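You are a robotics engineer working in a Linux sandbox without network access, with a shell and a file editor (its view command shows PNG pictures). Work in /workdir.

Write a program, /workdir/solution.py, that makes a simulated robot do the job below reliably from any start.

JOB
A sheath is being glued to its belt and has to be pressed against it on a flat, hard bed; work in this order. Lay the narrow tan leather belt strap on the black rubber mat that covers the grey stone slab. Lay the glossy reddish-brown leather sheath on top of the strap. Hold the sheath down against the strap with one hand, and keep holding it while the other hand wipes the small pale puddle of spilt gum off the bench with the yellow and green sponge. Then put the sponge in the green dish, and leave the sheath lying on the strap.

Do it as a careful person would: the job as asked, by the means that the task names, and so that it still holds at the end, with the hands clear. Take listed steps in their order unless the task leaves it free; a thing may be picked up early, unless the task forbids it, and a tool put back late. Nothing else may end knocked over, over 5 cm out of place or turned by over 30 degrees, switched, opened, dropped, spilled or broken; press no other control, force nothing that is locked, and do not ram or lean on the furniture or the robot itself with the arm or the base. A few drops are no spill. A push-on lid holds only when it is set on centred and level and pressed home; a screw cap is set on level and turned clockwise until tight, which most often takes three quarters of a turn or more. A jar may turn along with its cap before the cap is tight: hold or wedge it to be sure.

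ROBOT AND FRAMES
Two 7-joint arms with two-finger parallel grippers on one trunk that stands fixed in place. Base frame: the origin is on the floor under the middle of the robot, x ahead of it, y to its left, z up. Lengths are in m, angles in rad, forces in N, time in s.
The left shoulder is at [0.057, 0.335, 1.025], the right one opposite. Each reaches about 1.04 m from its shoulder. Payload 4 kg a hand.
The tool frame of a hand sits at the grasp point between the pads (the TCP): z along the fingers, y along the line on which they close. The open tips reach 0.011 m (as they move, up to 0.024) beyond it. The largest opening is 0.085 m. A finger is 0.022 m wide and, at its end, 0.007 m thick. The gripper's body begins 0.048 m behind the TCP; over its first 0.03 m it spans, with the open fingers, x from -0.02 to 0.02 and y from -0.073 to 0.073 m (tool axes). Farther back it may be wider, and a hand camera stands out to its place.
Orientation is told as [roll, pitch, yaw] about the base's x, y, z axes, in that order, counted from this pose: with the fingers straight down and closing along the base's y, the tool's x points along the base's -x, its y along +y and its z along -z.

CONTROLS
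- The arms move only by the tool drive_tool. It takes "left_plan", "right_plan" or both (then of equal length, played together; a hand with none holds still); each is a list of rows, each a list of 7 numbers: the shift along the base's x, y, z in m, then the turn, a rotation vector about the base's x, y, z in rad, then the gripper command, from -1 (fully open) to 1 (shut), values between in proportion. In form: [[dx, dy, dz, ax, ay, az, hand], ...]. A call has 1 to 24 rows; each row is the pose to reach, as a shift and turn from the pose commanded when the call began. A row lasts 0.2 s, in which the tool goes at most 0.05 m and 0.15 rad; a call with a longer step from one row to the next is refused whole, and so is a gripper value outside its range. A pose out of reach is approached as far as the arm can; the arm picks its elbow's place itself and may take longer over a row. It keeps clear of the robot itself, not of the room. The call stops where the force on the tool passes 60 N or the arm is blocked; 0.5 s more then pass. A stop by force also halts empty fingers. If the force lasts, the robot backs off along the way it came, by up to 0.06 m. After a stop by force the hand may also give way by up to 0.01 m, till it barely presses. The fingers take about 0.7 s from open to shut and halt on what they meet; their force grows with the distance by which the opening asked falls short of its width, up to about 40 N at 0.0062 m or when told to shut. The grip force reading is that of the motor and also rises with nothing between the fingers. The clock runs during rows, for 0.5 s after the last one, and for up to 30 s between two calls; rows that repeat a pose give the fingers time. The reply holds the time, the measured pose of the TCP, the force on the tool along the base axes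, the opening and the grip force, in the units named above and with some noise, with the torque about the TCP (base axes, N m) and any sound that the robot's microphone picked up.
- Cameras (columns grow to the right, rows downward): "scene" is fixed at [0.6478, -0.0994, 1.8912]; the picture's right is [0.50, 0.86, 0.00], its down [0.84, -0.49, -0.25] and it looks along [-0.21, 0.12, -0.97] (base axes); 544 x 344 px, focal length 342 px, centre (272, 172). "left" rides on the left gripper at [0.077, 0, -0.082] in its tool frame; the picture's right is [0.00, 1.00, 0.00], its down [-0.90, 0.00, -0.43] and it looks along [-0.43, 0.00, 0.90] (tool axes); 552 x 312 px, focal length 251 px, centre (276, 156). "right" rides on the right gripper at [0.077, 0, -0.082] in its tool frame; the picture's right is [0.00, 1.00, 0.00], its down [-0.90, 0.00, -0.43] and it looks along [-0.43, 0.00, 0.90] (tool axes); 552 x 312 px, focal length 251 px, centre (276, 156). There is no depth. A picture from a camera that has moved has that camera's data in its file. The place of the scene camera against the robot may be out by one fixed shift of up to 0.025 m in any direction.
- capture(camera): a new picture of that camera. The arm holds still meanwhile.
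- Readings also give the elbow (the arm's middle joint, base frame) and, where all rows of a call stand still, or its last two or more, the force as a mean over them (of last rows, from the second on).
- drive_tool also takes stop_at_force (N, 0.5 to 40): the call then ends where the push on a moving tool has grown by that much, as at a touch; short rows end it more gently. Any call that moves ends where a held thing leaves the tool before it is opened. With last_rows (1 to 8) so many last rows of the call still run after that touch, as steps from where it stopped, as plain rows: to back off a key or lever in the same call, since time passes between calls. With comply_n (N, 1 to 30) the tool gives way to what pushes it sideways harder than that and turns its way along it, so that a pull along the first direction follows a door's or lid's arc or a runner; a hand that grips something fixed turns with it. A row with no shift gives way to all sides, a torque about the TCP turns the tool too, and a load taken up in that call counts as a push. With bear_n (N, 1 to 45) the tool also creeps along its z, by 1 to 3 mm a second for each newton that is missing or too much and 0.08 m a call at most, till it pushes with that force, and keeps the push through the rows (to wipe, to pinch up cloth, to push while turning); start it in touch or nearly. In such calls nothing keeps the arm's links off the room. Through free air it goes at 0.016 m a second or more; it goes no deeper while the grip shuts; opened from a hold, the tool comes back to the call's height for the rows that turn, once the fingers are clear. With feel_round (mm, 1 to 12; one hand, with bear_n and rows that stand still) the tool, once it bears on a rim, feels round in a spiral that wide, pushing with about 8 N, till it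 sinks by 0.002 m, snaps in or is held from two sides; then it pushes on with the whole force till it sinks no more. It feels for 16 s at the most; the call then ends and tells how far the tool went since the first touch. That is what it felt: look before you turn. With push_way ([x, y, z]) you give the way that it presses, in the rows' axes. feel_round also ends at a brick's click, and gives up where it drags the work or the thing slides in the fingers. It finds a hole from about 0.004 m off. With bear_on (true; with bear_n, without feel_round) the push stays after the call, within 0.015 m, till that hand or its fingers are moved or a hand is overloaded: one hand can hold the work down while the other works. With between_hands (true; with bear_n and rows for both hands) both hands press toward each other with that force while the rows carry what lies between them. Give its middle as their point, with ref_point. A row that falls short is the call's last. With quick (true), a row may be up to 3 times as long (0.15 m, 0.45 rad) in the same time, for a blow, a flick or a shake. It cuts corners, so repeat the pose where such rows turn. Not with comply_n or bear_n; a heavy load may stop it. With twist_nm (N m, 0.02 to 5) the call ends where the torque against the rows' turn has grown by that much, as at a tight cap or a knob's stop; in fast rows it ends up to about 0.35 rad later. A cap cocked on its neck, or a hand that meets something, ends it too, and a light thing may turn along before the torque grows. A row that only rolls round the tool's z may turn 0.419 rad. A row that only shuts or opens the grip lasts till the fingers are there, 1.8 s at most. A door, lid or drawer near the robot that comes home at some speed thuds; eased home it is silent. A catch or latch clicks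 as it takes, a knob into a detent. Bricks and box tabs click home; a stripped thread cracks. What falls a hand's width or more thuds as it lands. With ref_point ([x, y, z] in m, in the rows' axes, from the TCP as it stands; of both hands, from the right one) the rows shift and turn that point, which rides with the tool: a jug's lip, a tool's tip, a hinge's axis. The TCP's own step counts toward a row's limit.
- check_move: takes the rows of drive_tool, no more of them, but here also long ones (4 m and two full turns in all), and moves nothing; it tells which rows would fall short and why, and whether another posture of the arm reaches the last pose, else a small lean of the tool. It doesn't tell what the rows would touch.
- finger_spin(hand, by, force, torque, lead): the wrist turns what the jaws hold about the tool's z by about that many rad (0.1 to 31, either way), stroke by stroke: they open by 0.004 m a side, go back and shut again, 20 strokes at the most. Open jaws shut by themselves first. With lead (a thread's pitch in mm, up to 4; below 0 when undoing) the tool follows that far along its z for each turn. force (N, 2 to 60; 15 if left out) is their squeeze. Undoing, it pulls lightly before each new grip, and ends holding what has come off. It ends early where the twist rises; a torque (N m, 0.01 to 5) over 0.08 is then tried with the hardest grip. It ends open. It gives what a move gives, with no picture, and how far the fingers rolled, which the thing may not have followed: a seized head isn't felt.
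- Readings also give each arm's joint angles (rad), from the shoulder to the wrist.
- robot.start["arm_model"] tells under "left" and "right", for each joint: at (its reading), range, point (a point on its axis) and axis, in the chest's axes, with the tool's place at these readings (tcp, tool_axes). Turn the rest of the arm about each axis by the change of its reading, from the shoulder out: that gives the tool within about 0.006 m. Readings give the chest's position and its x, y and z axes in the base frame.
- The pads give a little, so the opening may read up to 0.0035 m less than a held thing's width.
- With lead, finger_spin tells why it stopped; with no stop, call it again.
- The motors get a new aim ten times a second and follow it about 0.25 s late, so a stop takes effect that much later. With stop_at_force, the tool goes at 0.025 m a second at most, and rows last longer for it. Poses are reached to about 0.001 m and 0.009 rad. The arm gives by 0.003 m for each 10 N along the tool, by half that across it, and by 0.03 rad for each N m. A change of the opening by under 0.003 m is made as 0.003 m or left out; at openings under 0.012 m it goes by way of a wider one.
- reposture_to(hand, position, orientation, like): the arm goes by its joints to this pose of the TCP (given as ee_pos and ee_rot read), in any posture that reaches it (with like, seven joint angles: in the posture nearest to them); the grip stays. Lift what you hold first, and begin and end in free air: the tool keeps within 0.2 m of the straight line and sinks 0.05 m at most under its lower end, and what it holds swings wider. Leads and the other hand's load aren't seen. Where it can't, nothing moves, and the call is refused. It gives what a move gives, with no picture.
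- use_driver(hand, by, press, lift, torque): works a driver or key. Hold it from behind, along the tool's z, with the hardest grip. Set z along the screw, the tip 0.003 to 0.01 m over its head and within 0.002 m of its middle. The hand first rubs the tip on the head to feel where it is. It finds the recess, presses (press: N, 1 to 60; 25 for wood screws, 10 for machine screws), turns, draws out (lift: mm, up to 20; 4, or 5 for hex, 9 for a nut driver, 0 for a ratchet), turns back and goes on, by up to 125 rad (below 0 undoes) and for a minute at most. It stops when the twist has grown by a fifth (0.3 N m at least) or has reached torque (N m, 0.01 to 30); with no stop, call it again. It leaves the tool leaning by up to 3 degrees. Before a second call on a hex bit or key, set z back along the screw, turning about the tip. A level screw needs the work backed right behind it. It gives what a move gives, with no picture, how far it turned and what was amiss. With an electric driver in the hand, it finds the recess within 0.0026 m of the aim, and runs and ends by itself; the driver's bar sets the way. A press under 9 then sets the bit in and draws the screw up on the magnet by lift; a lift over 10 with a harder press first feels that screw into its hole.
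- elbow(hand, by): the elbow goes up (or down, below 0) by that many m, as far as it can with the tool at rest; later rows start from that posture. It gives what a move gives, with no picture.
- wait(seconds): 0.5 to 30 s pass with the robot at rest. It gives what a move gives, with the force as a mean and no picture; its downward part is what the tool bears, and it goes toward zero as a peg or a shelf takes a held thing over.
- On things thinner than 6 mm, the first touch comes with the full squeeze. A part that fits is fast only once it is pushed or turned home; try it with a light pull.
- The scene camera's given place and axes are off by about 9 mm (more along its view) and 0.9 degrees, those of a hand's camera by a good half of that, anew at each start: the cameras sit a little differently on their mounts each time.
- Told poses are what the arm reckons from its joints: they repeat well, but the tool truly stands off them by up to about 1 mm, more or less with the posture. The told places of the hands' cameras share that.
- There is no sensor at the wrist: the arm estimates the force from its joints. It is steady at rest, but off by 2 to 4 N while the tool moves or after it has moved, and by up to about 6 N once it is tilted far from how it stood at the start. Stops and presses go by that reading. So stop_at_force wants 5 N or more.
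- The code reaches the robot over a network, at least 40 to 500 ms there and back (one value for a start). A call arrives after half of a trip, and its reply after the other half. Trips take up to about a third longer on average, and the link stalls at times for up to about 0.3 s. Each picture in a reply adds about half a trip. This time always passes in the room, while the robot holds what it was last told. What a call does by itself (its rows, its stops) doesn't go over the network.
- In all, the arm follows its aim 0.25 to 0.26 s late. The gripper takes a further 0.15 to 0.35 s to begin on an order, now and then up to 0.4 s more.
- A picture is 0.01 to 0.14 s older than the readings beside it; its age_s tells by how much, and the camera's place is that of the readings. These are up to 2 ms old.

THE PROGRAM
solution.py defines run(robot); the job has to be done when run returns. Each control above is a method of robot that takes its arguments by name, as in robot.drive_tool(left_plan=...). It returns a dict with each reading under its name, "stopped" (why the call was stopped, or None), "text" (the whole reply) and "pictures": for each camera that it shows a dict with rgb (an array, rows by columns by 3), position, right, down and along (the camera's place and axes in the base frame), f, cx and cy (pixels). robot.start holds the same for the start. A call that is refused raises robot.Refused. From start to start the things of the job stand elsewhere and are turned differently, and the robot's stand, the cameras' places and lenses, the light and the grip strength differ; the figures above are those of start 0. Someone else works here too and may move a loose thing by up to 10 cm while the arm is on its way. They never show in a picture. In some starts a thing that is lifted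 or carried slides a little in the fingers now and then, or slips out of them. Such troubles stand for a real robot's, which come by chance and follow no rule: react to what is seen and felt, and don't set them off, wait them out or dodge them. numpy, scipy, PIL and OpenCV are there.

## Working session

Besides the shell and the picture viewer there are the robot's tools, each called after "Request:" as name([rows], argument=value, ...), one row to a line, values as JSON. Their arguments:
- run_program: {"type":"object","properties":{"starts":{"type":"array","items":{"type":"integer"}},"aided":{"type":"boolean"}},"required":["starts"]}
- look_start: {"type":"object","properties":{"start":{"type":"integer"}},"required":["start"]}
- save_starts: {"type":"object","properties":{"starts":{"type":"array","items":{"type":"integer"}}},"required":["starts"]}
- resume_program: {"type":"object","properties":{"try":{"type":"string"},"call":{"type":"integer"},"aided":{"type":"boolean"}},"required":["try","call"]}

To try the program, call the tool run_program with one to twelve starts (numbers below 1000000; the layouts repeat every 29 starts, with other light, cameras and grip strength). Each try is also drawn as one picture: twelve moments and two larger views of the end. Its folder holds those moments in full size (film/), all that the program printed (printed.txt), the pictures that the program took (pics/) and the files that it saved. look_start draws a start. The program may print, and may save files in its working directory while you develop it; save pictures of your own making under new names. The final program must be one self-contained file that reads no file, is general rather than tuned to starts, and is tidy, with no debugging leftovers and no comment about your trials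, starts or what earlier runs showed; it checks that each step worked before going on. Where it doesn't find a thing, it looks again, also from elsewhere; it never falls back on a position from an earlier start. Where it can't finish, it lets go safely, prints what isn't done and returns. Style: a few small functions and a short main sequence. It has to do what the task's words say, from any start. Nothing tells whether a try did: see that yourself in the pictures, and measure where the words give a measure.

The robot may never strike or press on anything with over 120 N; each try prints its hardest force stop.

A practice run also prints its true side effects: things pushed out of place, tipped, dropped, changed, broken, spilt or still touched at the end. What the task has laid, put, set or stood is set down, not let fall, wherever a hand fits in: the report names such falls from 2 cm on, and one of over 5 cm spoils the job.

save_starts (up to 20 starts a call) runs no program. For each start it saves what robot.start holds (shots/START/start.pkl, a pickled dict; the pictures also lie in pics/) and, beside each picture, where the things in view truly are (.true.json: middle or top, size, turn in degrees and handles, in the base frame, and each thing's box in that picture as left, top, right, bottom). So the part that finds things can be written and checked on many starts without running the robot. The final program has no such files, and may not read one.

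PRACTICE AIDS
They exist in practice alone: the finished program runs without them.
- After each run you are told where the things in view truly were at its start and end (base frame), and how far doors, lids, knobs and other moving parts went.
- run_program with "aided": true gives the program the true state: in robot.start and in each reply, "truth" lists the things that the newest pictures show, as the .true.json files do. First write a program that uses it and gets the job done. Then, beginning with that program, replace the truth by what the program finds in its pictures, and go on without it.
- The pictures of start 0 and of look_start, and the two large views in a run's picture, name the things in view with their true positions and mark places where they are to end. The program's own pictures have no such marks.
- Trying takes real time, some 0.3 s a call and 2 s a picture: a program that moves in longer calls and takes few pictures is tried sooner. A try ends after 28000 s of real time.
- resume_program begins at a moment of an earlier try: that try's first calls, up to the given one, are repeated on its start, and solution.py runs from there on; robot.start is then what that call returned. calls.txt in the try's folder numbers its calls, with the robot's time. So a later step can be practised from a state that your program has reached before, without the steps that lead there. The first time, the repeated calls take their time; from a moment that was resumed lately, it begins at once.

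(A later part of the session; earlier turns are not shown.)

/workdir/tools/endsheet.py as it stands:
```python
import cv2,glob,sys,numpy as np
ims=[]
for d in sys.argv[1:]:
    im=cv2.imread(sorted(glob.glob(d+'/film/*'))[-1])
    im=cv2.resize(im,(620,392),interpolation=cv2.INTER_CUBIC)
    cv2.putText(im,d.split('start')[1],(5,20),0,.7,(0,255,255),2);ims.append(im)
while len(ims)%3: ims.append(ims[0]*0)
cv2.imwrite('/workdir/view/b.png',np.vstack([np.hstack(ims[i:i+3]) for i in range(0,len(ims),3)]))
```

View /workdir/view/b.png

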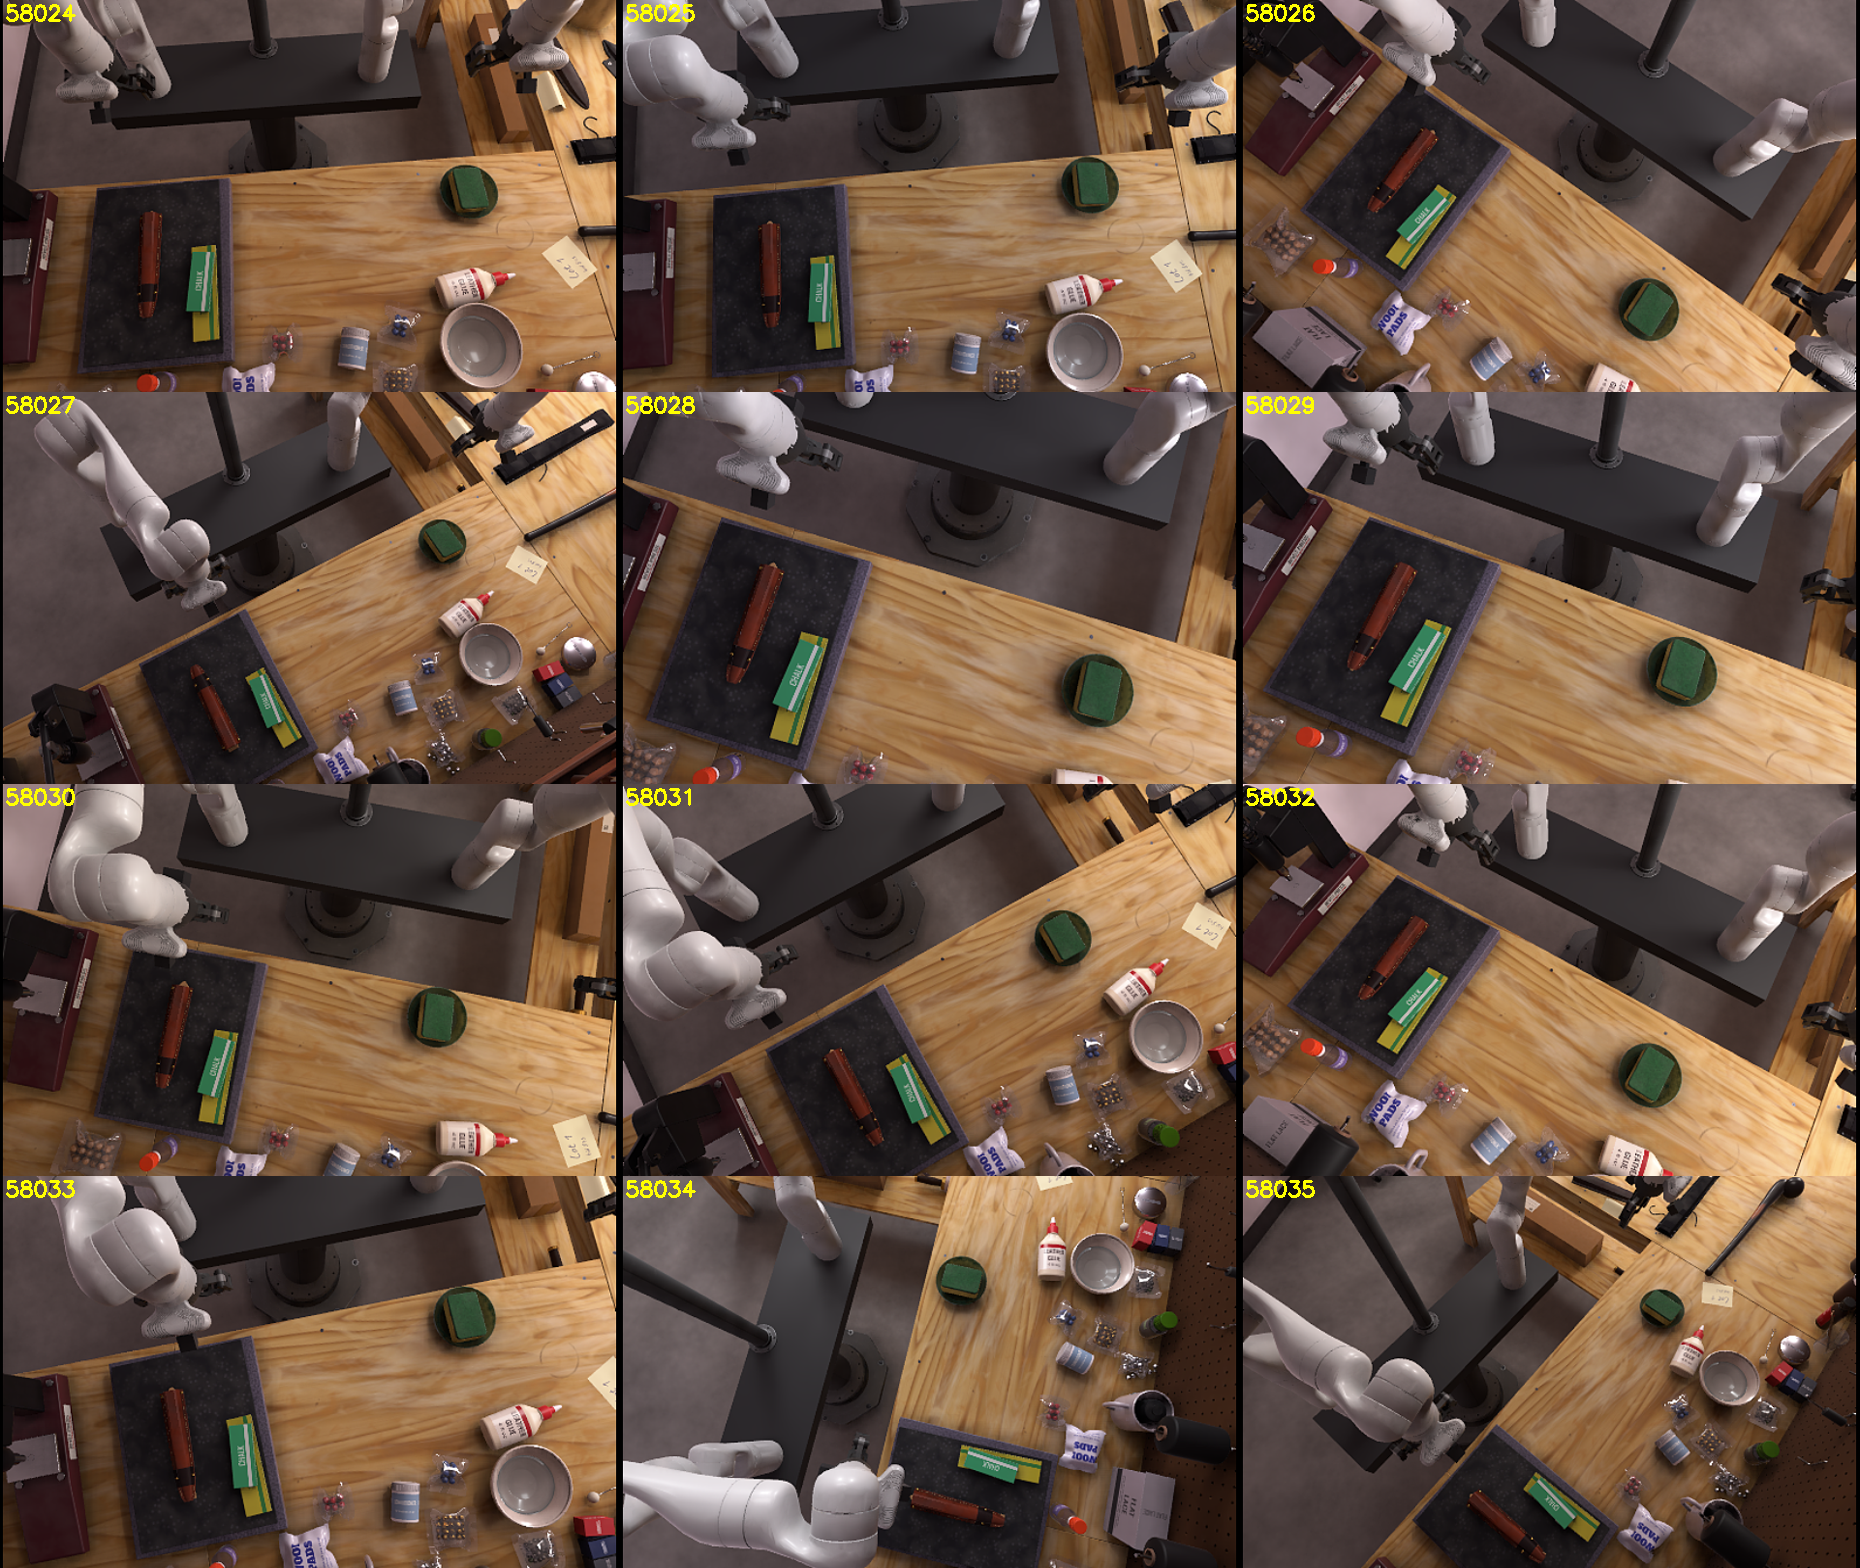

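Request:
run_program(starts=[58036,58037,58038,58039,58040,58041,58042,58043,58044,58045,58046,58047])

```text
start 58036: the program ran to its end; ended at 174 s after 106 calls; force stops 0; side effects: none; picture: runs/038_start58036/film.png
truly, at the start (base frame, m): leather strap middle [0.559, 0.06, 0.912], turned 180.0 degrees; pounding mat middle [0.622, -0.285, 0.948], turned -179.0 degrees; russet sheath middle [0.588, 0.168, 0.919], turned 174.0 degrees; sponge middle [0.668, -0.019, 0.926]; green dish middle [0.53, 0.376, 0.922], turned 24.0 degrees; pack of chalk middle [0.665, -0.189, 0.963], turned 175.0 degrees; granite slab middle [0.625, -0.28, 0.927], turned 180.0 degrees; pack of tracing film middle [0.685, -0.182, 0.955], turned -178.0 degrees; glue bottle middle [0.711, 0.384, 0.929], turned -171.0 degrees; bag of red beads middle [0.794, -0.032, 0.926]; orange cap middle [0.852, -0.26, 1.047], turned -165.0 degrees
truly, at the end (base frame, m): pounding mat middle [0.622, -0.285, 0.948], turned -179.0 degrees; russet sheath middle [0.619, -0.303, 0.964], turned -179.0 degrees; sponge middle [0.531, 0.374, 0.936]; green dish middle [0.53, 0.376, 0.922], turned 24.0 degrees; granite slab middle [0.625, -0.28, 0.927], turned 180.0 degrees; pack of chalk middle [0.665, -0.189, 0.963], turned 175.0 degrees; pack of tracing film middle [0.685, -0.182, 0.955], turned -178.0 degrees; yellow note middle [0.676, 0.601, 0.911], its own corners [[0.698, 0.656, 0.91], [0.617, 0.613, 0.911], [0.653, 0.546, 0.91], [0.734, 0.589, 0.91]], 100% lying open; glue bottle middle [0.711, 0.384, 0.929], turned -171.0 degrees
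truly, parts that move: press ram slides from 0 (shut) to 23 (open) mm: 0 at the start, 0 to 0 on the way, 0 at the end; lace box lid turns from 0 (shut) to 140 (open) degrees: -0 at the start, -0 to -0 on the way, -0 at the end
trying again: the sheath has slipped from the fingers

start 58037: the program ran to its end; ended at 208 s after 135 calls; force stops 0; side effects: leather strap was let fall 2 cm into its place; picture: runs/038_start58037/film.png
truly, at the start (base frame, m): leather strap middle [0.559, 0.01, 0.912], turned 180.0 degrees; pounding mat middle [0.622, -0.335, 0.948], turned -179.0 degrees; russet sheath middle [0.56, 0.08, 0.919], turned 180.0 degrees; sponge middle [0.681, -0.079, 0.926]; green dish middle [0.48, 0.353, 0.922], turned -23.0 degrees; pack of chalk middle [0.665, -0.239, 0.963], turned 175.0 degrees; pack of tracing film middle [0.685, -0.232, 0.955], turned -178.0 degrees; granite slab middle [0.625, -0.33, 0.927], turned 180.0 degrees
truly, at the end (base frame, m): pounding mat middle [0.622, -0.335, 0.948], turned -179.0 degrees; russet sheath middle [0.623, -0.353, 0.964], turned -180.0 degrees; sponge middle [0.481, 0.349, 0.936]; green dish middle [0.48, 0.353, 0.922], turned -23.0 degrees; yellow note middle [0.246, 0.63, 0.92], its own corners [[0.295, 0.66, 0.91], [0.195, 0.657, 0.91], [0.197, 0.599, 0.91], [0.297, 0.602, 0.91]], 87% lying open; leg cord middle [0.347, 0.704, 0.912]; pack of chalk middle [0.665, -0.239, 0.963], turned 175.0 degrees; granite slab middle [0.625, -0.33, 0.927], turned 180.0 degrees; pack of tracing film middle [0.685, -0.232, 0.955], turned -178.0 degrees; yellow note middle [0.675, 0.551, 0.911], its own corners [[0.698, 0.606, 0.91], [0.617, 0.563, 0.911], [0.653, 0.496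, 0.91], [0.734, 0.539, 0.91]], 100% lying open; long sheath middle [0.17, 0.685, 0.921], turned -169.0 degrees; glue bottle middle [0.711, 0.334, 0.929], turned -171.0 degrees; press ram middle [0.59, -0.635, 1.123], slid to 0.0 (shut 0.0, open 0.023); nylon sheath middle [0.412, 0.847, 0.921], turned -88.0 degrees
truly, parts that move: press ram slides from 0 (shut) to 23 (open) mm: 0 at the start, 0 to 0 on the way, 0 at the end; lace box lid turns from 0 (shut) to 140 (open) degrees: -0 at the start, -0 to -0 on the way, -0 at the end
trying again: the strap has slipped from the fingers
trying again: the sheath has slipped from the fingers
trying again: the sheath has slipped from the fingers

start 58038: the program ran to its end; ended at 211 s after 138 calls; force stops 0; side effects: none; picture: runs/038_start58038/film.png
truly, at the start (base frame, m): leather strap middle [0.559, 0.06, 0.912], turned 180.0 degrees; pounding mat middle [0.622, -0.285, 0.948], turned -179.0 degrees; russet sheath middle [0.56, 0.13, 0.919], turned 180.0 degrees; sponge middle [0.651, -0.067, 0.926]; green dish middle [0.482, 0.371, 0.922], turned -59.0 degrees; pack of chalk middle [0.665, -0.189, 0.963], turned 175.0 degrees; granite slab middle [0.625, -0.28, 0.927], turned 180.0 degrees; pack of tracing film middle [0.685, -0.182, 0.955], turned -178.0 degrees; orange cap middle [0.852, -0.26, 1.047], turned -165.0 degrees; bag of red beads middle [0.794, -0.032, 0.926]
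truly, at the end (base frame, m): pounding mat middle [0.623, -0.285, 0.948], turned -179.0 degrees; russet sheath middle [0.631, -0.306, 0.964], turned -179.0 degrees; sponge middle [0.482, 0.368, 0.936]; green dish middle [0.482, 0.371, 0.922], turned -59.0 degrees; granite slab middle [0.625, -0.28, 0.927], turned 180.0 degrees; yellow note middle [0.246, 0.68, 0.92], its own corners [[0.295, 0.71, 0.91], [0.195, 0.707, 0.91], [0.197, 0.649, 0.91], [0.297, 0.652, 0.91]], 87% lying open; pack of chalk middle [0.666, -0.189, 0.963], turned 175.0 degrees; pack of tracing film middle [0.686, -0.182, 0.955], turned -178.0 degrees; yellow note middle [0.676, 0.601, 0.911], its own corners [[0.698, 0.656, 0.91], [0.617, 0.613, 0.911], [0.653, 0.546, 0.91], [0.734, 0.589, 0.91]], 100% lying open; glue bottle middle [0.711, 0.384, 0.929], turned -171.0 degrees
truly, parts that move: press ram slides from 0 (shut) to 23 (open) mm: 0 at the start, 0 to 0 on the way, 0 at the end; lace box lid turns from 0 (shut) to 140 (open) degrees: -0 at the start, -0 to -0 on the way, -0 at the end
trying again: the sheath has been moved
trying again: the sheath has slipped from the fingers
trying again: the sponge has slipped from the fingers

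start 58039: the program ran to its end; ended at 215 s after 140 calls; force stops 0; side effects: none; picture: runs/038_start58039/film.png
truly, at the start (base frame, m): leather strap middle [0.555, 0.063, 0.912], turned -7.0 degrees; pounding mat middle [0.622, -0.285, 0.948], turned -179.0 degrees; russet sheath middle [0.56, 0.13, 0.919], turned 180.0 degrees; sponge middle [0.689, -0.04, 0.926]; green dish middle [0.49, 0.437, 0.922], turned 157.0 degrees; pack of chalk middle [0.665, -0.189, 0.963], turned 175.0 degrees; pack of tracing film middle [0.685, -0.182, 0.955], turned -178.0 degrees; granite slab middle [0.625, -0.28, 0.927], turned 180.0 degrees
truly, at the end (base frame, m): pounding mat middle [0.623, -0.285, 0.948], turned -179.0 degrees; russet sheath middle [0.611, -0.3, 0.964], turned -1.0 degrees; sponge middle [0.492, 0.434, 0.936]; green dish middle [0.49, 0.437, 0.922], turned 157.0 degrees; granite slab middle [0.625, -0.28, 0.927], turned 180.0 degrees; yellow note middle [0.246, 0.68, 0.92], its own corners [[0.295, 0.71, 0.91], [0.195, 0.707, 0.91], [0.197, 0.649, 0.91], [0.297, 0.652, 0.91]], 87% lying open; pack of chalk middle [0.666, -0.189, 0.963], turned 175.0 degrees; pack of tracing film middle [0.686, -0.182, 0.955], turned -178.0 degrees; leg cord middle [0.347, 0.754, 0.912]; yellow note middle [0.676, 0.601, 0.911], its own corners [[0.698, 0.656, 0.91], [0.617, 0.613, 0.911], [0.653, 0.546, 0.91], [0.734, 0.589, 0.91]], 100% lying open; glue bottle middle [0.711, 0.384, 0.929], turned -171.0 degrees; long sheath middle [0.17, 0.735, 0.921], turned -169.0 degrees
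truly, parts that move: press ram slides from 0 (shut) to 23 (open) mm: 0 at the start, 0 to 0 on the way, 0 at the end
trying again: the strap has slipped from the fingers
trying again: the sheath has slipped from the fingers
trying again: the sheath has slipped from the fingers

start 58040: the program ran to its end; ended at 160 s after 93 calls; force stops 0; side effects: none; picture: runs/038_start58040/film.png
truly, at the start (base frame, m): leather strap middle [0.549, 0.104, 0.912], turned -4.0 degrees; pounding mat middle [0.622, -0.235, 0.948], turned -179.0 degrees; russet sheath middle [0.552, 0.172, 0.919], turned 3.0 degrees; sponge middle [0.654, -0.025, 0.926]; green dish middle [0.521, 0.43, 0.922], turned 153.0 degrees; pack of chalk middle [0.665, -0.139, 0.963], turned 175.0 degrees; granite slab middle [0.625, -0.23, 0.927], turned 180.0 degrees; pack of tracing film middle [0.685, -0.132, 0.955], turned -178.0 degrees; glue bottle middle [0.711, 0.434, 0.929], turned -171.0 degrees; bag of blue beads middle [0.78, 0.259, 0.93]
truly, at the end (base frame, m): leather strap middle [0.613, -0.249, 0.953], turned 0.0 degrees; pounding mat middle [0.623, -0.235, 0.948], turned -179.0 degrees; russet sheath middle [0.606, -0.25, 0.964], turned 1.0 degrees; sponge middle [0.523, 0.427, 0.936]; green dish middle [0.521, 0.43, 0.922], turned 153.0 degrees; granite slab middle [0.625, -0.23, 0.927], turned 180.0 degrees; press ram middle [0.59, -0.535, 1.123], slid to 0.0 (shut 0.0, open 0.023); pack of chalk middle [0.666, -0.139, 0.963], turned 175.0 degrees; pack of tracing film middle [0.686, -0.132, 0.955], turned -178.0 degrees; glue bottle middle [0.711, 0.434, 0.929], turned -171.0 degrees; yellow note middle [0.676, 0.651, 0.911], its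 own corners [[0.698, 0.706, 0.91], [0.617, 0.663, 0.911], [0.653, 0.596, 0.91], [0.734, 0.639, 0.91]], 100% lying open
truly, parts that move: press ram slides from 0 (shut) to 23 (open) mm: 0 at the start, 0 to 0 on the way, 0 at the end

start 58041: the program ran to its end; ended at 182 s after 106 calls; force stops 0; side effects: none; picture: runs/038_start58041/film.png
truly, at the start (base frame, m): leather strap middle [0.559, 0.01, 0.912], turned 180.0 degrees; pounding mat middle [0.622, -0.335, 0.948], turned -179.0 degrees; russet sheath middle [0.56, 0.08, 0.919], turned 180.0 degrees; sponge middle [0.677, -0.063, 0.926]; green dish middle [0.459, 0.326, 0.922], turned 86.0 degrees; glue bottle middle [0.711, 0.334, 0.929], turned -171.0 degrees; bag of blue beads middle [0.78, 0.159, 0.93]; pack of chalk middle [0.665, -0.239, 0.963], turned 175.0 degrees; granite slab middle [0.625, -0.33, 0.927], turned 180.0 degrees; pack of tracing film middle [0.685, -0.232, 0.955], turned -178.0 degrees; conditioner jar middle [0.817, 0.058, 0.937], turned 166.0 degrees
truly, at the end (base frame, m): pounding mat middle [0.622, -0.335, 0.948], turned -179.0 degrees; russet sheath middle [0.616, -0.345, 0.964], turned -179.0 degrees; sponge middle [0.461, 0.323, 0.936]; green dish middle [0.459, 0.326, 0.922], turned 86.0 degrees; yellow note middle [0.246, 0.63, 0.92], its own corners [[0.295, 0.66, 0.91], [0.195, 0.657, 0.91], [0.197, 0.599, 0.91], [0.297, 0.602, 0.91]], 87% lying open; pack of chalk middle [0.665, -0.239, 0.963], turned 175.0 degrees; granite slab middle [0.625, -0.33, 0.927], turned 180.0 degrees; pack of tracing film middle [0.685, -0.232, 0.955], turned -178.0 degrees; glue bottle middle [0.711, 0.334, 0.929], turned -171.0 degrees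; nylon sheath middle [0.412, 0.847, 0.921], turned -88.0 degrees
truly, parts that move: press ram slides from 0 (shut) to 23 (open) mm: 0 at the start, 0 to 0 on the way, 0 at the end; lace box lid turns from 0 (shut) to 140 (open) degrees: -0 at the start, -0 to -0 on the way, -0 at the end
trying again: the fingers have missed the strap

start 58042: the program ran to its end; ended at 215 s after 106 calls; force stops 0; side effects: none; picture: runs/038_start58042/film.png
truly, at the start (base frame, m): leather strap middle [0.559, 0.11, 0.912], turned 180.0 degrees; pounding mat middle [0.622, -0.235, 0.948], turned -179.0 degrees; russet sheath middle [0.487, 0.212, 0.919], turned -2.0 degrees; sponge middle [0.689, 0.048, 0.926]; green dish middle [0.509, 0.359, 0.922], turned 8.0 degrees; pack of chalk middle [0.665, -0.139, 0.963], turned 175.0 degrees; granite slab middle [0.625, -0.23, 0.927], turned 180.0 degrees; pack of tracing film middle [0.685, -0.132, 0.955], turned -178.0 degrees; press ram middle [0.59, -0.535, 1.123], slid to 0.0 (shut 0.0, open 0.023); glue bottle middle [0.711, 0.434, 0.929], turned -171.0 degrees; bag of red beads middle [0.794, 0.018, 0.926]
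truly, at the end (base frame, m): leather strap middle [0.613, -0.252, 0.953], turned 180.0 degrees; pounding mat middle [0.623, -0.235, 0.948], turned -179.0 degrees; russet sheath middle [0.609, -0.251, 0.964], turned 0.0 degrees; sponge middle [0.51, 0.355, 0.936]; green dish middle [0.509, 0.359, 0.922], turned 8.0 degrees; granite slab middle [0.625, -0.23, 0.927], turned 180.0 degrees; press ram middle [0.59, -0.535, 1.123], slid to 0.0 (shut 0.0, open 0.023); pack of chalk middle [0.666, -0.139, 0.963], turned 175.0 degrees; yellow note middle [0.246, 0.73, 0.92], its own corners [[0.295, 0.76, 0.91], [0.195, 0.757, 0.91], [0.197, 0.699, 0.91], [0.297, 0.702, 0.91]], 87% lying open; pack of tracing film middle [0.686, -0.132, 0.955], turned -178.0 degrees; glue bottle middle [0.711, 0.434, 0.929], turned -171.0 degrees; yellow note middle [0.676, 0.651, 0.911], its own corners [[0.698, 0.706, 0.91], [0.617, 0.663, 0.911], [0.653, 0.596, 0.91], [0.734, 0.639, 0.91]], 100% lying open
truly, parts that move: press ram slides from 0 (shut) to 23 (open) mm: 0 at the start, 0 to 0 on the way, 0 at the end
trying again: the strap has slipped from the fingers

start 58043: the program ran to its end; ended at 163 s after 92 calls; force stops 0; side effects: none; picture: runs/038_start58043/film.png
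truly, at the start (base frame, m): leather strap middle [0.609, 0.06, 0.912], turned 180.0 degrees; pounding mat middle [0.672, -0.285, 0.948], turned -179.0 degrees; russet sheath middle [0.61, 0.13, 0.919], turned 180.0 degrees; sponge middle [0.739, -0.014, 0.926]; green dish middle [0.558, 0.392, 0.922], turned 82.0 degrees; pack of chalk middle [0.715, -0.189, 0.963], turned 175.0 degrees; granite slab middle [0.675, -0.28, 0.927], turned 180.0 degrees; glue bottle middle [0.761, 0.384, 0.929], turned -171.0 degrees; pack of tracing film middle [0.735, -0.182, 0.955], turned -178.0 degrees
truly, at the end (base frame, m): pounding mat middle [0.672, -0.285, 0.948], turned -179.0 degrees; russet sheath middle [0.658, -0.299, 0.964], turned -180.0 degrees; sponge middle [0.56, 0.389, 0.936]; green dish middle [0.558, 0.392, 0.922], turned 82.0 degrees; yellow note middle [0.296, 0.68, 0.92], its own corners [[0.345, 0.71, 0.91], [0.245, 0.707, 0.91], [0.247, 0.649, 0.91], [0.347, 0.652, 0.91]], 87% lying open; leg cord middle [0.397, 0.754, 0.912]; granite slab middle [0.675, -0.28, 0.927], turned 180.0 degrees; pack of chalk middle [0.715, -0.189, 0.963], turned 175.0 degrees; long sheath middle [0.22, 0.735, 0.921], turned -169.0 degrees; pack of tracing film middle [0.735, -0.182, 0.955], turned -178.0 degrees; press ram middle [0.64, -0.585, 1.123], slid to 0.0 (shut 0.0, open 0.023); leg cord middle [0.52, 0.812, 0.912]; yellow note middle [0.726, 0.601, 0.911], its own corners [[0.748, 0.656, 0.91], [0.667, 0.613, 0.911], [0.703, 0.546, 0.91], [0.784, 0.589, 0.91]], 100% lying open
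truly, parts that move: press ram slides from 0 (shut) to 23 (open) mm: 0 at the start, 0 to 0 on the way, 0 at the end

start 58044: the program ran to its end; ended at 238 s after 109 calls; force stops 0; side effects: none; picture: runs/038_start58044/film.png
truly, at the start (base frame, m): leather strap middle [0.559, 0.06, 0.912], turned 180.0 degrees; pounding mat middle [0.622, -0.285, 0.948], turned -179.0 degrees; russet sheath middle [0.507, 0.199, 0.919], turned 151.0 degrees; sponge middle [0.704, 0.033, 0.926]; green dish middle [0.495, 0.384, 0.922], turned 47.0 degrees; pack of chalk middle [0.665, -0.189, 0.963], turned 175.0 degrees; granite slab middle [0.625, -0.28, 0.927], turned 180.0 degrees; pack of tracing film middle [0.685, -0.182, 0.955], turned -178.0 degrees; glue bottle middle [0.711, 0.384, 0.929], turned -171.0 degrees; bag of blue beads middle [0.78, 0.209, 0.93]; bag of red beads middle [0.794, -0.032, 0.926]; orange cap middle [0.852, -0.26, 1.047], turned -165.0 degrees
truly, at the end (base frame, m): pounding mat middle [0.623, -0.285, 0.948], turned -179.0 degrees; russet sheath middle [0.625, -0.31, 0.964], turned -179.0 degrees; sponge middle [0.497, 0.381, 0.936]; green dish middle [0.495, 0.384, 0.922], turned 47.0 degrees; granite slab middle [0.625, -0.28, 0.927], turned 180.0 degrees; pack of chalk middle [0.666, -0.189, 0.963], turned 175.0 degrees; pack of tracing film middle [0.686, -0.182, 0.955], turned -178.0 degrees; yellow note middle [0.676, 0.601, 0.911], its own corners [[0.698, 0.656, 0.91], [0.617, 0.613, 0.911], [0.653, 0.546, 0.91], [0.734, 0.589, 0.91]], 100% lying open; glue bottle middle [0.711, 0.384, 0.929], turned -171.0 degrees
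truly, parts that move: lace box lid turns from 0 (shut) to 140 (open) degrees: -0 at the start, -0 to -0 on the way, -0 at the end; press ram slides from 0 (shut) to 23 (open) mm: 0 at the start, 0 to 0 on the way, 0 at the end

start 58045: the program ran to its end; ended at 197 s after 110 calls; force stops 0; side effects: none; picture: runs/038_start58045/film.png
truly, at the start (base frame, m): leather strap middle [0.559, 0.11, 0.912], turned 180.0 degrees; pounding mat middle [0.622, -0.235, 0.948], turned -179.0 degrees; russet sheath middle [0.606, 0.257, 0.919], turned -79.0 degrees; sponge middle [0.646, -0.002, 0.926]; green dish middle [0.495, 0.481, 0.922], turned 33.0 degrees; pack of chalk middle [0.665, -0.139, 0.963], turned 175.0 degrees; granite slab middle [0.625, -0.23, 0.927], turned 180.0 degrees; pack of tracing film middle [0.685, -0.132, 0.955], turned -178.0 degrees
truly, at the end (base frame, m): pounding mat middle [0.623, -0.235, 0.948], turned -179.0 degrees; russet sheath middle [0.614, -0.243, 0.964], turned 0.0 degrees; sponge middle [0.495, 0.476, 0.936]; green dish middle [0.495, 0.481, 0.922], turned 33.0 degrees; granite slab middle [0.625, -0.23, 0.927], turned 180.0 degrees; pack of chalk middle [0.666, -0.139, 0.963], turned 175.0 degrees; yellow note middle [0.246, 0.73, 0.92], its own corners [[0.295, 0.76, 0.91], [0.195, 0.757, 0.91], [0.197, 0.699, 0.91], [0.297, 0.702, 0.91]], 87% lying open; pack of tracing film middle [0.686, -0.132, 0.955], turned -178.0 degrees; glue bottle middle [0.711, 0.434, 0.929], turned -171.0 degrees; leg cord middle [0.347, 0.804, 0.912]; yellow note middle [0.676, 0.651, 0.911], its own corners [[0.698, 0.706, 0.91], [0.617, 0.663, 0.911], [0.653, 0.596, 0.91], [0.734, 0.639, 0.91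]], 100% lying open; long sheath middle [0.17, 0.785, 0.921], turned -169.0 degrees
truly, parts that move: press ram slides from 0 (shut) to 23 (open) mm: 0 at the start, 0 to 0 on the way, 0 at the end; lace box lid turns from 0 (shut) to 140 (open) degrees: -0 at the start, -0 to -0 on the way, -0 at the end

start 58046: the program ran to its end; ended at 167 s after 92 calls; force stops 0; side effects: none; picture: runs/038_start58046/film.png
truly, at the start (base frame, m): leather strap middle [0.609, 0.11, 0.912], turned 180.0 degrees; pounding mat middle [0.672, -0.235, 0.948], turned -179.0 degrees; russet sheath middle [0.56, 0.168, 0.919], turned -175.0 degrees; sponge middle [0.694, 0.013, 0.926]; green dish middle [0.534, 0.487, 0.922], turned 141.0 degrees; pack of chalk middle [0.715, -0.139, 0.963], turned 175.0 degrees; granite slab middle [0.675, -0.23, 0.927], turned 180.0 degrees; pack of tracing film middle [0.735, -0.132, 0.955], turned -178.0 degrees; press ram middle [0.64, -0.535, 1.123], slid to 0.0 (shut 0.0, open 0.023)
truly, at the end (base frame, m): pounding mat middle [0.672, -0.235, 0.948], turned -179.0 degrees; russet sheath middle [0.683, -0.256, 0.964], turned 180.0 degrees; sponge middle [0.536, 0.485, 0.936]; green dish middle [0.534, 0.487, 0.922], turned 141.0 degrees; granite slab middle [0.675, -0.23, 0.927], turned 180.0 degrees; press ram middle [0.64, -0.535, 1.123], slid to 0.0 (shut 0.0, open 0.023); pack of chalk middle [0.715, -0.139, 0.963], turned 175.0 degrees; leg cord middle [0.397, 0.804, 0.912]; pack of tracing film middle [0.735, -0.132, 0.955], turned -178.0 degrees; long sheath middle [0.22, 0.785, 0.921], turned -169.0 degrees; glue bottle middle [0.761, 0.434, 0.929], turned -171.0 degrees; yellow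 note middle [0.726, 0.651, 0.911], its own corners [[0.748, 0.706, 0.91], [0.667, 0.663, 0.911], [0.703, 0.596, 0.91], [0.784, 0.639, 0.91]], 100% lying open
truly, parts that move: press ram slides from 0 (shut) to 23 (open) mm: 0 at the start, 0 to 0 on the way, 0 at the end; lace box lid turns from 0 (shut) to 140 (open) degrees: -0 at the start, -0 to -0 on the way, -0 at the end

start 58047: the program ran to its end; ended at 189 s after 115 calls; force stops 0; side effects: none; picture: runs/038_start58047/film.png
truly, at the start (base frame, m): leather strap middle [0.559, 0.11, 0.912], turned 180.0 degrees; pounding mat middle [0.622, -0.235, 0.948], turned -179.0 degrees; russet sheath middle [0.56, 0.18, 0.919], turned 180.0 degrees; sponge middle [0.68, 0.008, 0.926]; green dish middle [0.559, 0.415, 0.922], turned 97.0 degrees; pack of chalk middle [0.665, -0.139, 0.963], turned 175.0 degrees; granite slab middle [0.625, -0.23, 0.927], turned 180.0 degrees; pack of tracing film middle [0.685, -0.132, 0.955], turned -178.0 degrees
truly, at the end (base frame, m): pounding mat middle [0.623, -0.235, 0.948], turned -179.0 degrees; russet sheath middle [0.624, -0.256, 0.964], turned -179.0 degrees; sponge middle [0.56, 0.413, 0.936]; green dish middle [0.559, 0.415, 0.922], turned 97.0 degrees; granite slab middle [0.625, -0.23, 0.927], turned 180.0 degrees; pack of chalk middle [0.666, -0.139, 0.963], turned 175.0 degrees; pack of tracing film middle [0.686, -0.132, 0.955], turned -178.0 degrees; glue bottle middle [0.711, 0.434, 0.929], turned -171.0 degrees; leg cord middle [0.347, 0.804, 0.912]; yellow note middle [0.676, 0.651, 0.911], its own corners [[0.698, 0.706, 0.91], [0.617, 0.663, 0.911], [0.653, 0.596, 0.91], [0.734, 0.639, 0.91]], 100%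 lying open; long sheath middle [0.17, 0.785, 0.921], turned -169.0 degrees
truly, parts that move: press ram slides from 0 (shut) to 23 (open) mm: 0 at the start, 0 to 0 on the way, 0 at the end
trying again: the sheath is out of the right hand's reach
```

```bash
cd /workdir && python3 tools/endsheet.py runs/038_*; cmp solution.py /tmp/final_c.py && cmp solution.py runs/038_start58047/solution.py && echo same; grep -nE "open\(|truth|import (os|json|pickle)" solution.py; cat runs/03[578]_*/printed.txt | sort | uniq -c; grep -l slipped runs/03[578]_*/printed.txt | wc -l
```

```text
same
      1 trying again: the fingers have missed the strap
      2 trying again: the sheath has been moved
      6 trying again: the sheath has slipped from the fingers
      2 trying again: the sheath is out of the right hand's reach
      1 trying again: the sponge has slipped from the fingers
      1 trying again: the strap has been moved
      6 trying again: the strap has slipped from the fingers
7
```

View /workdir/view/b.png

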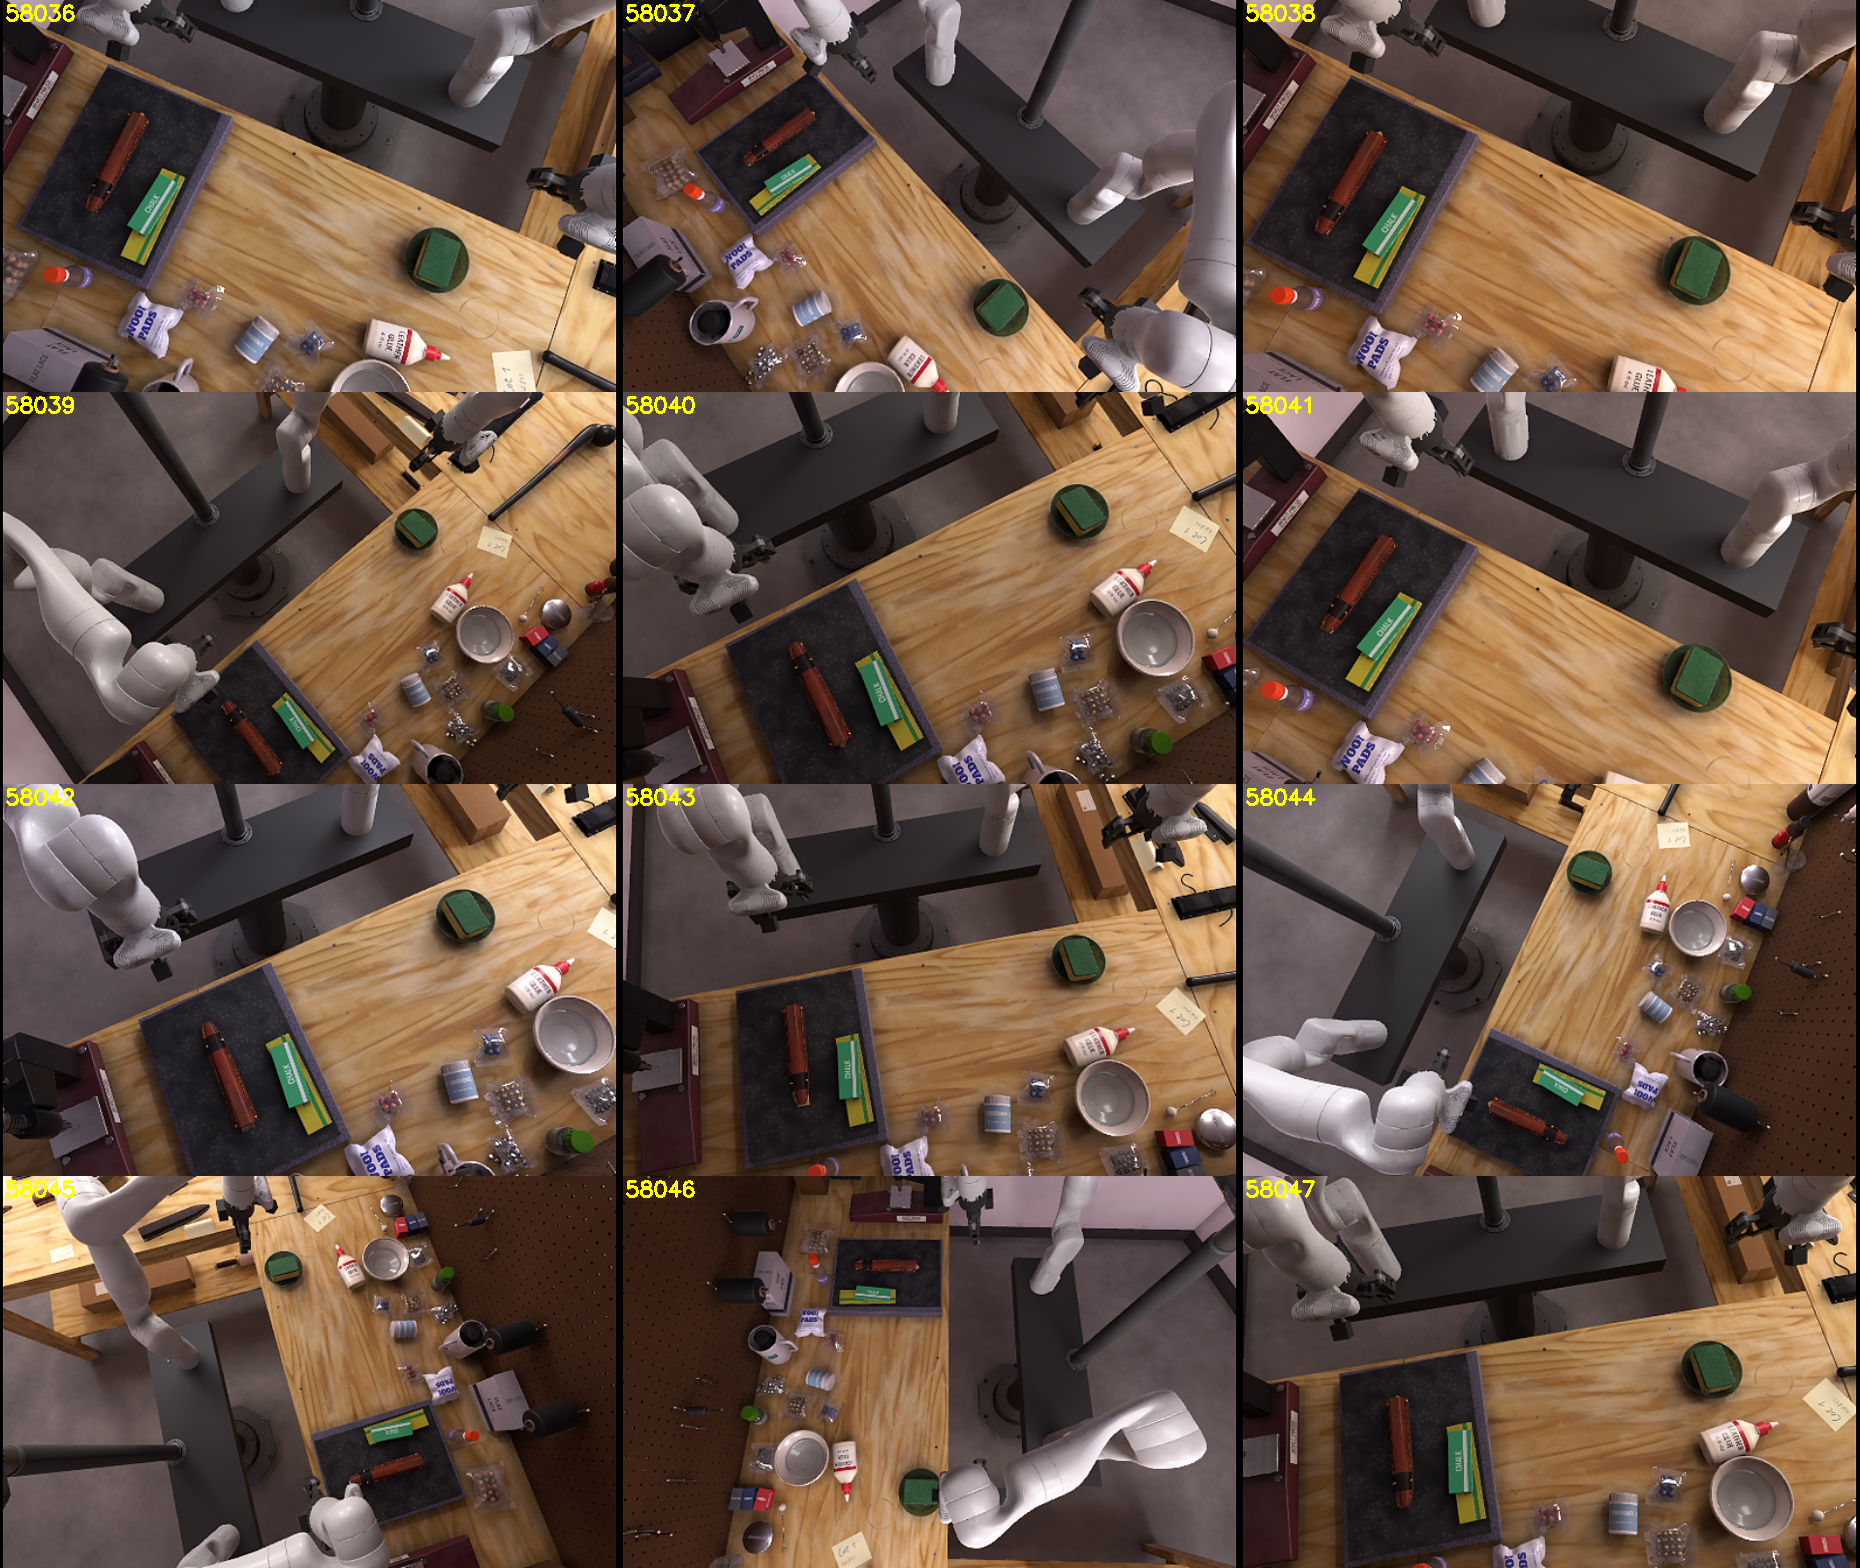

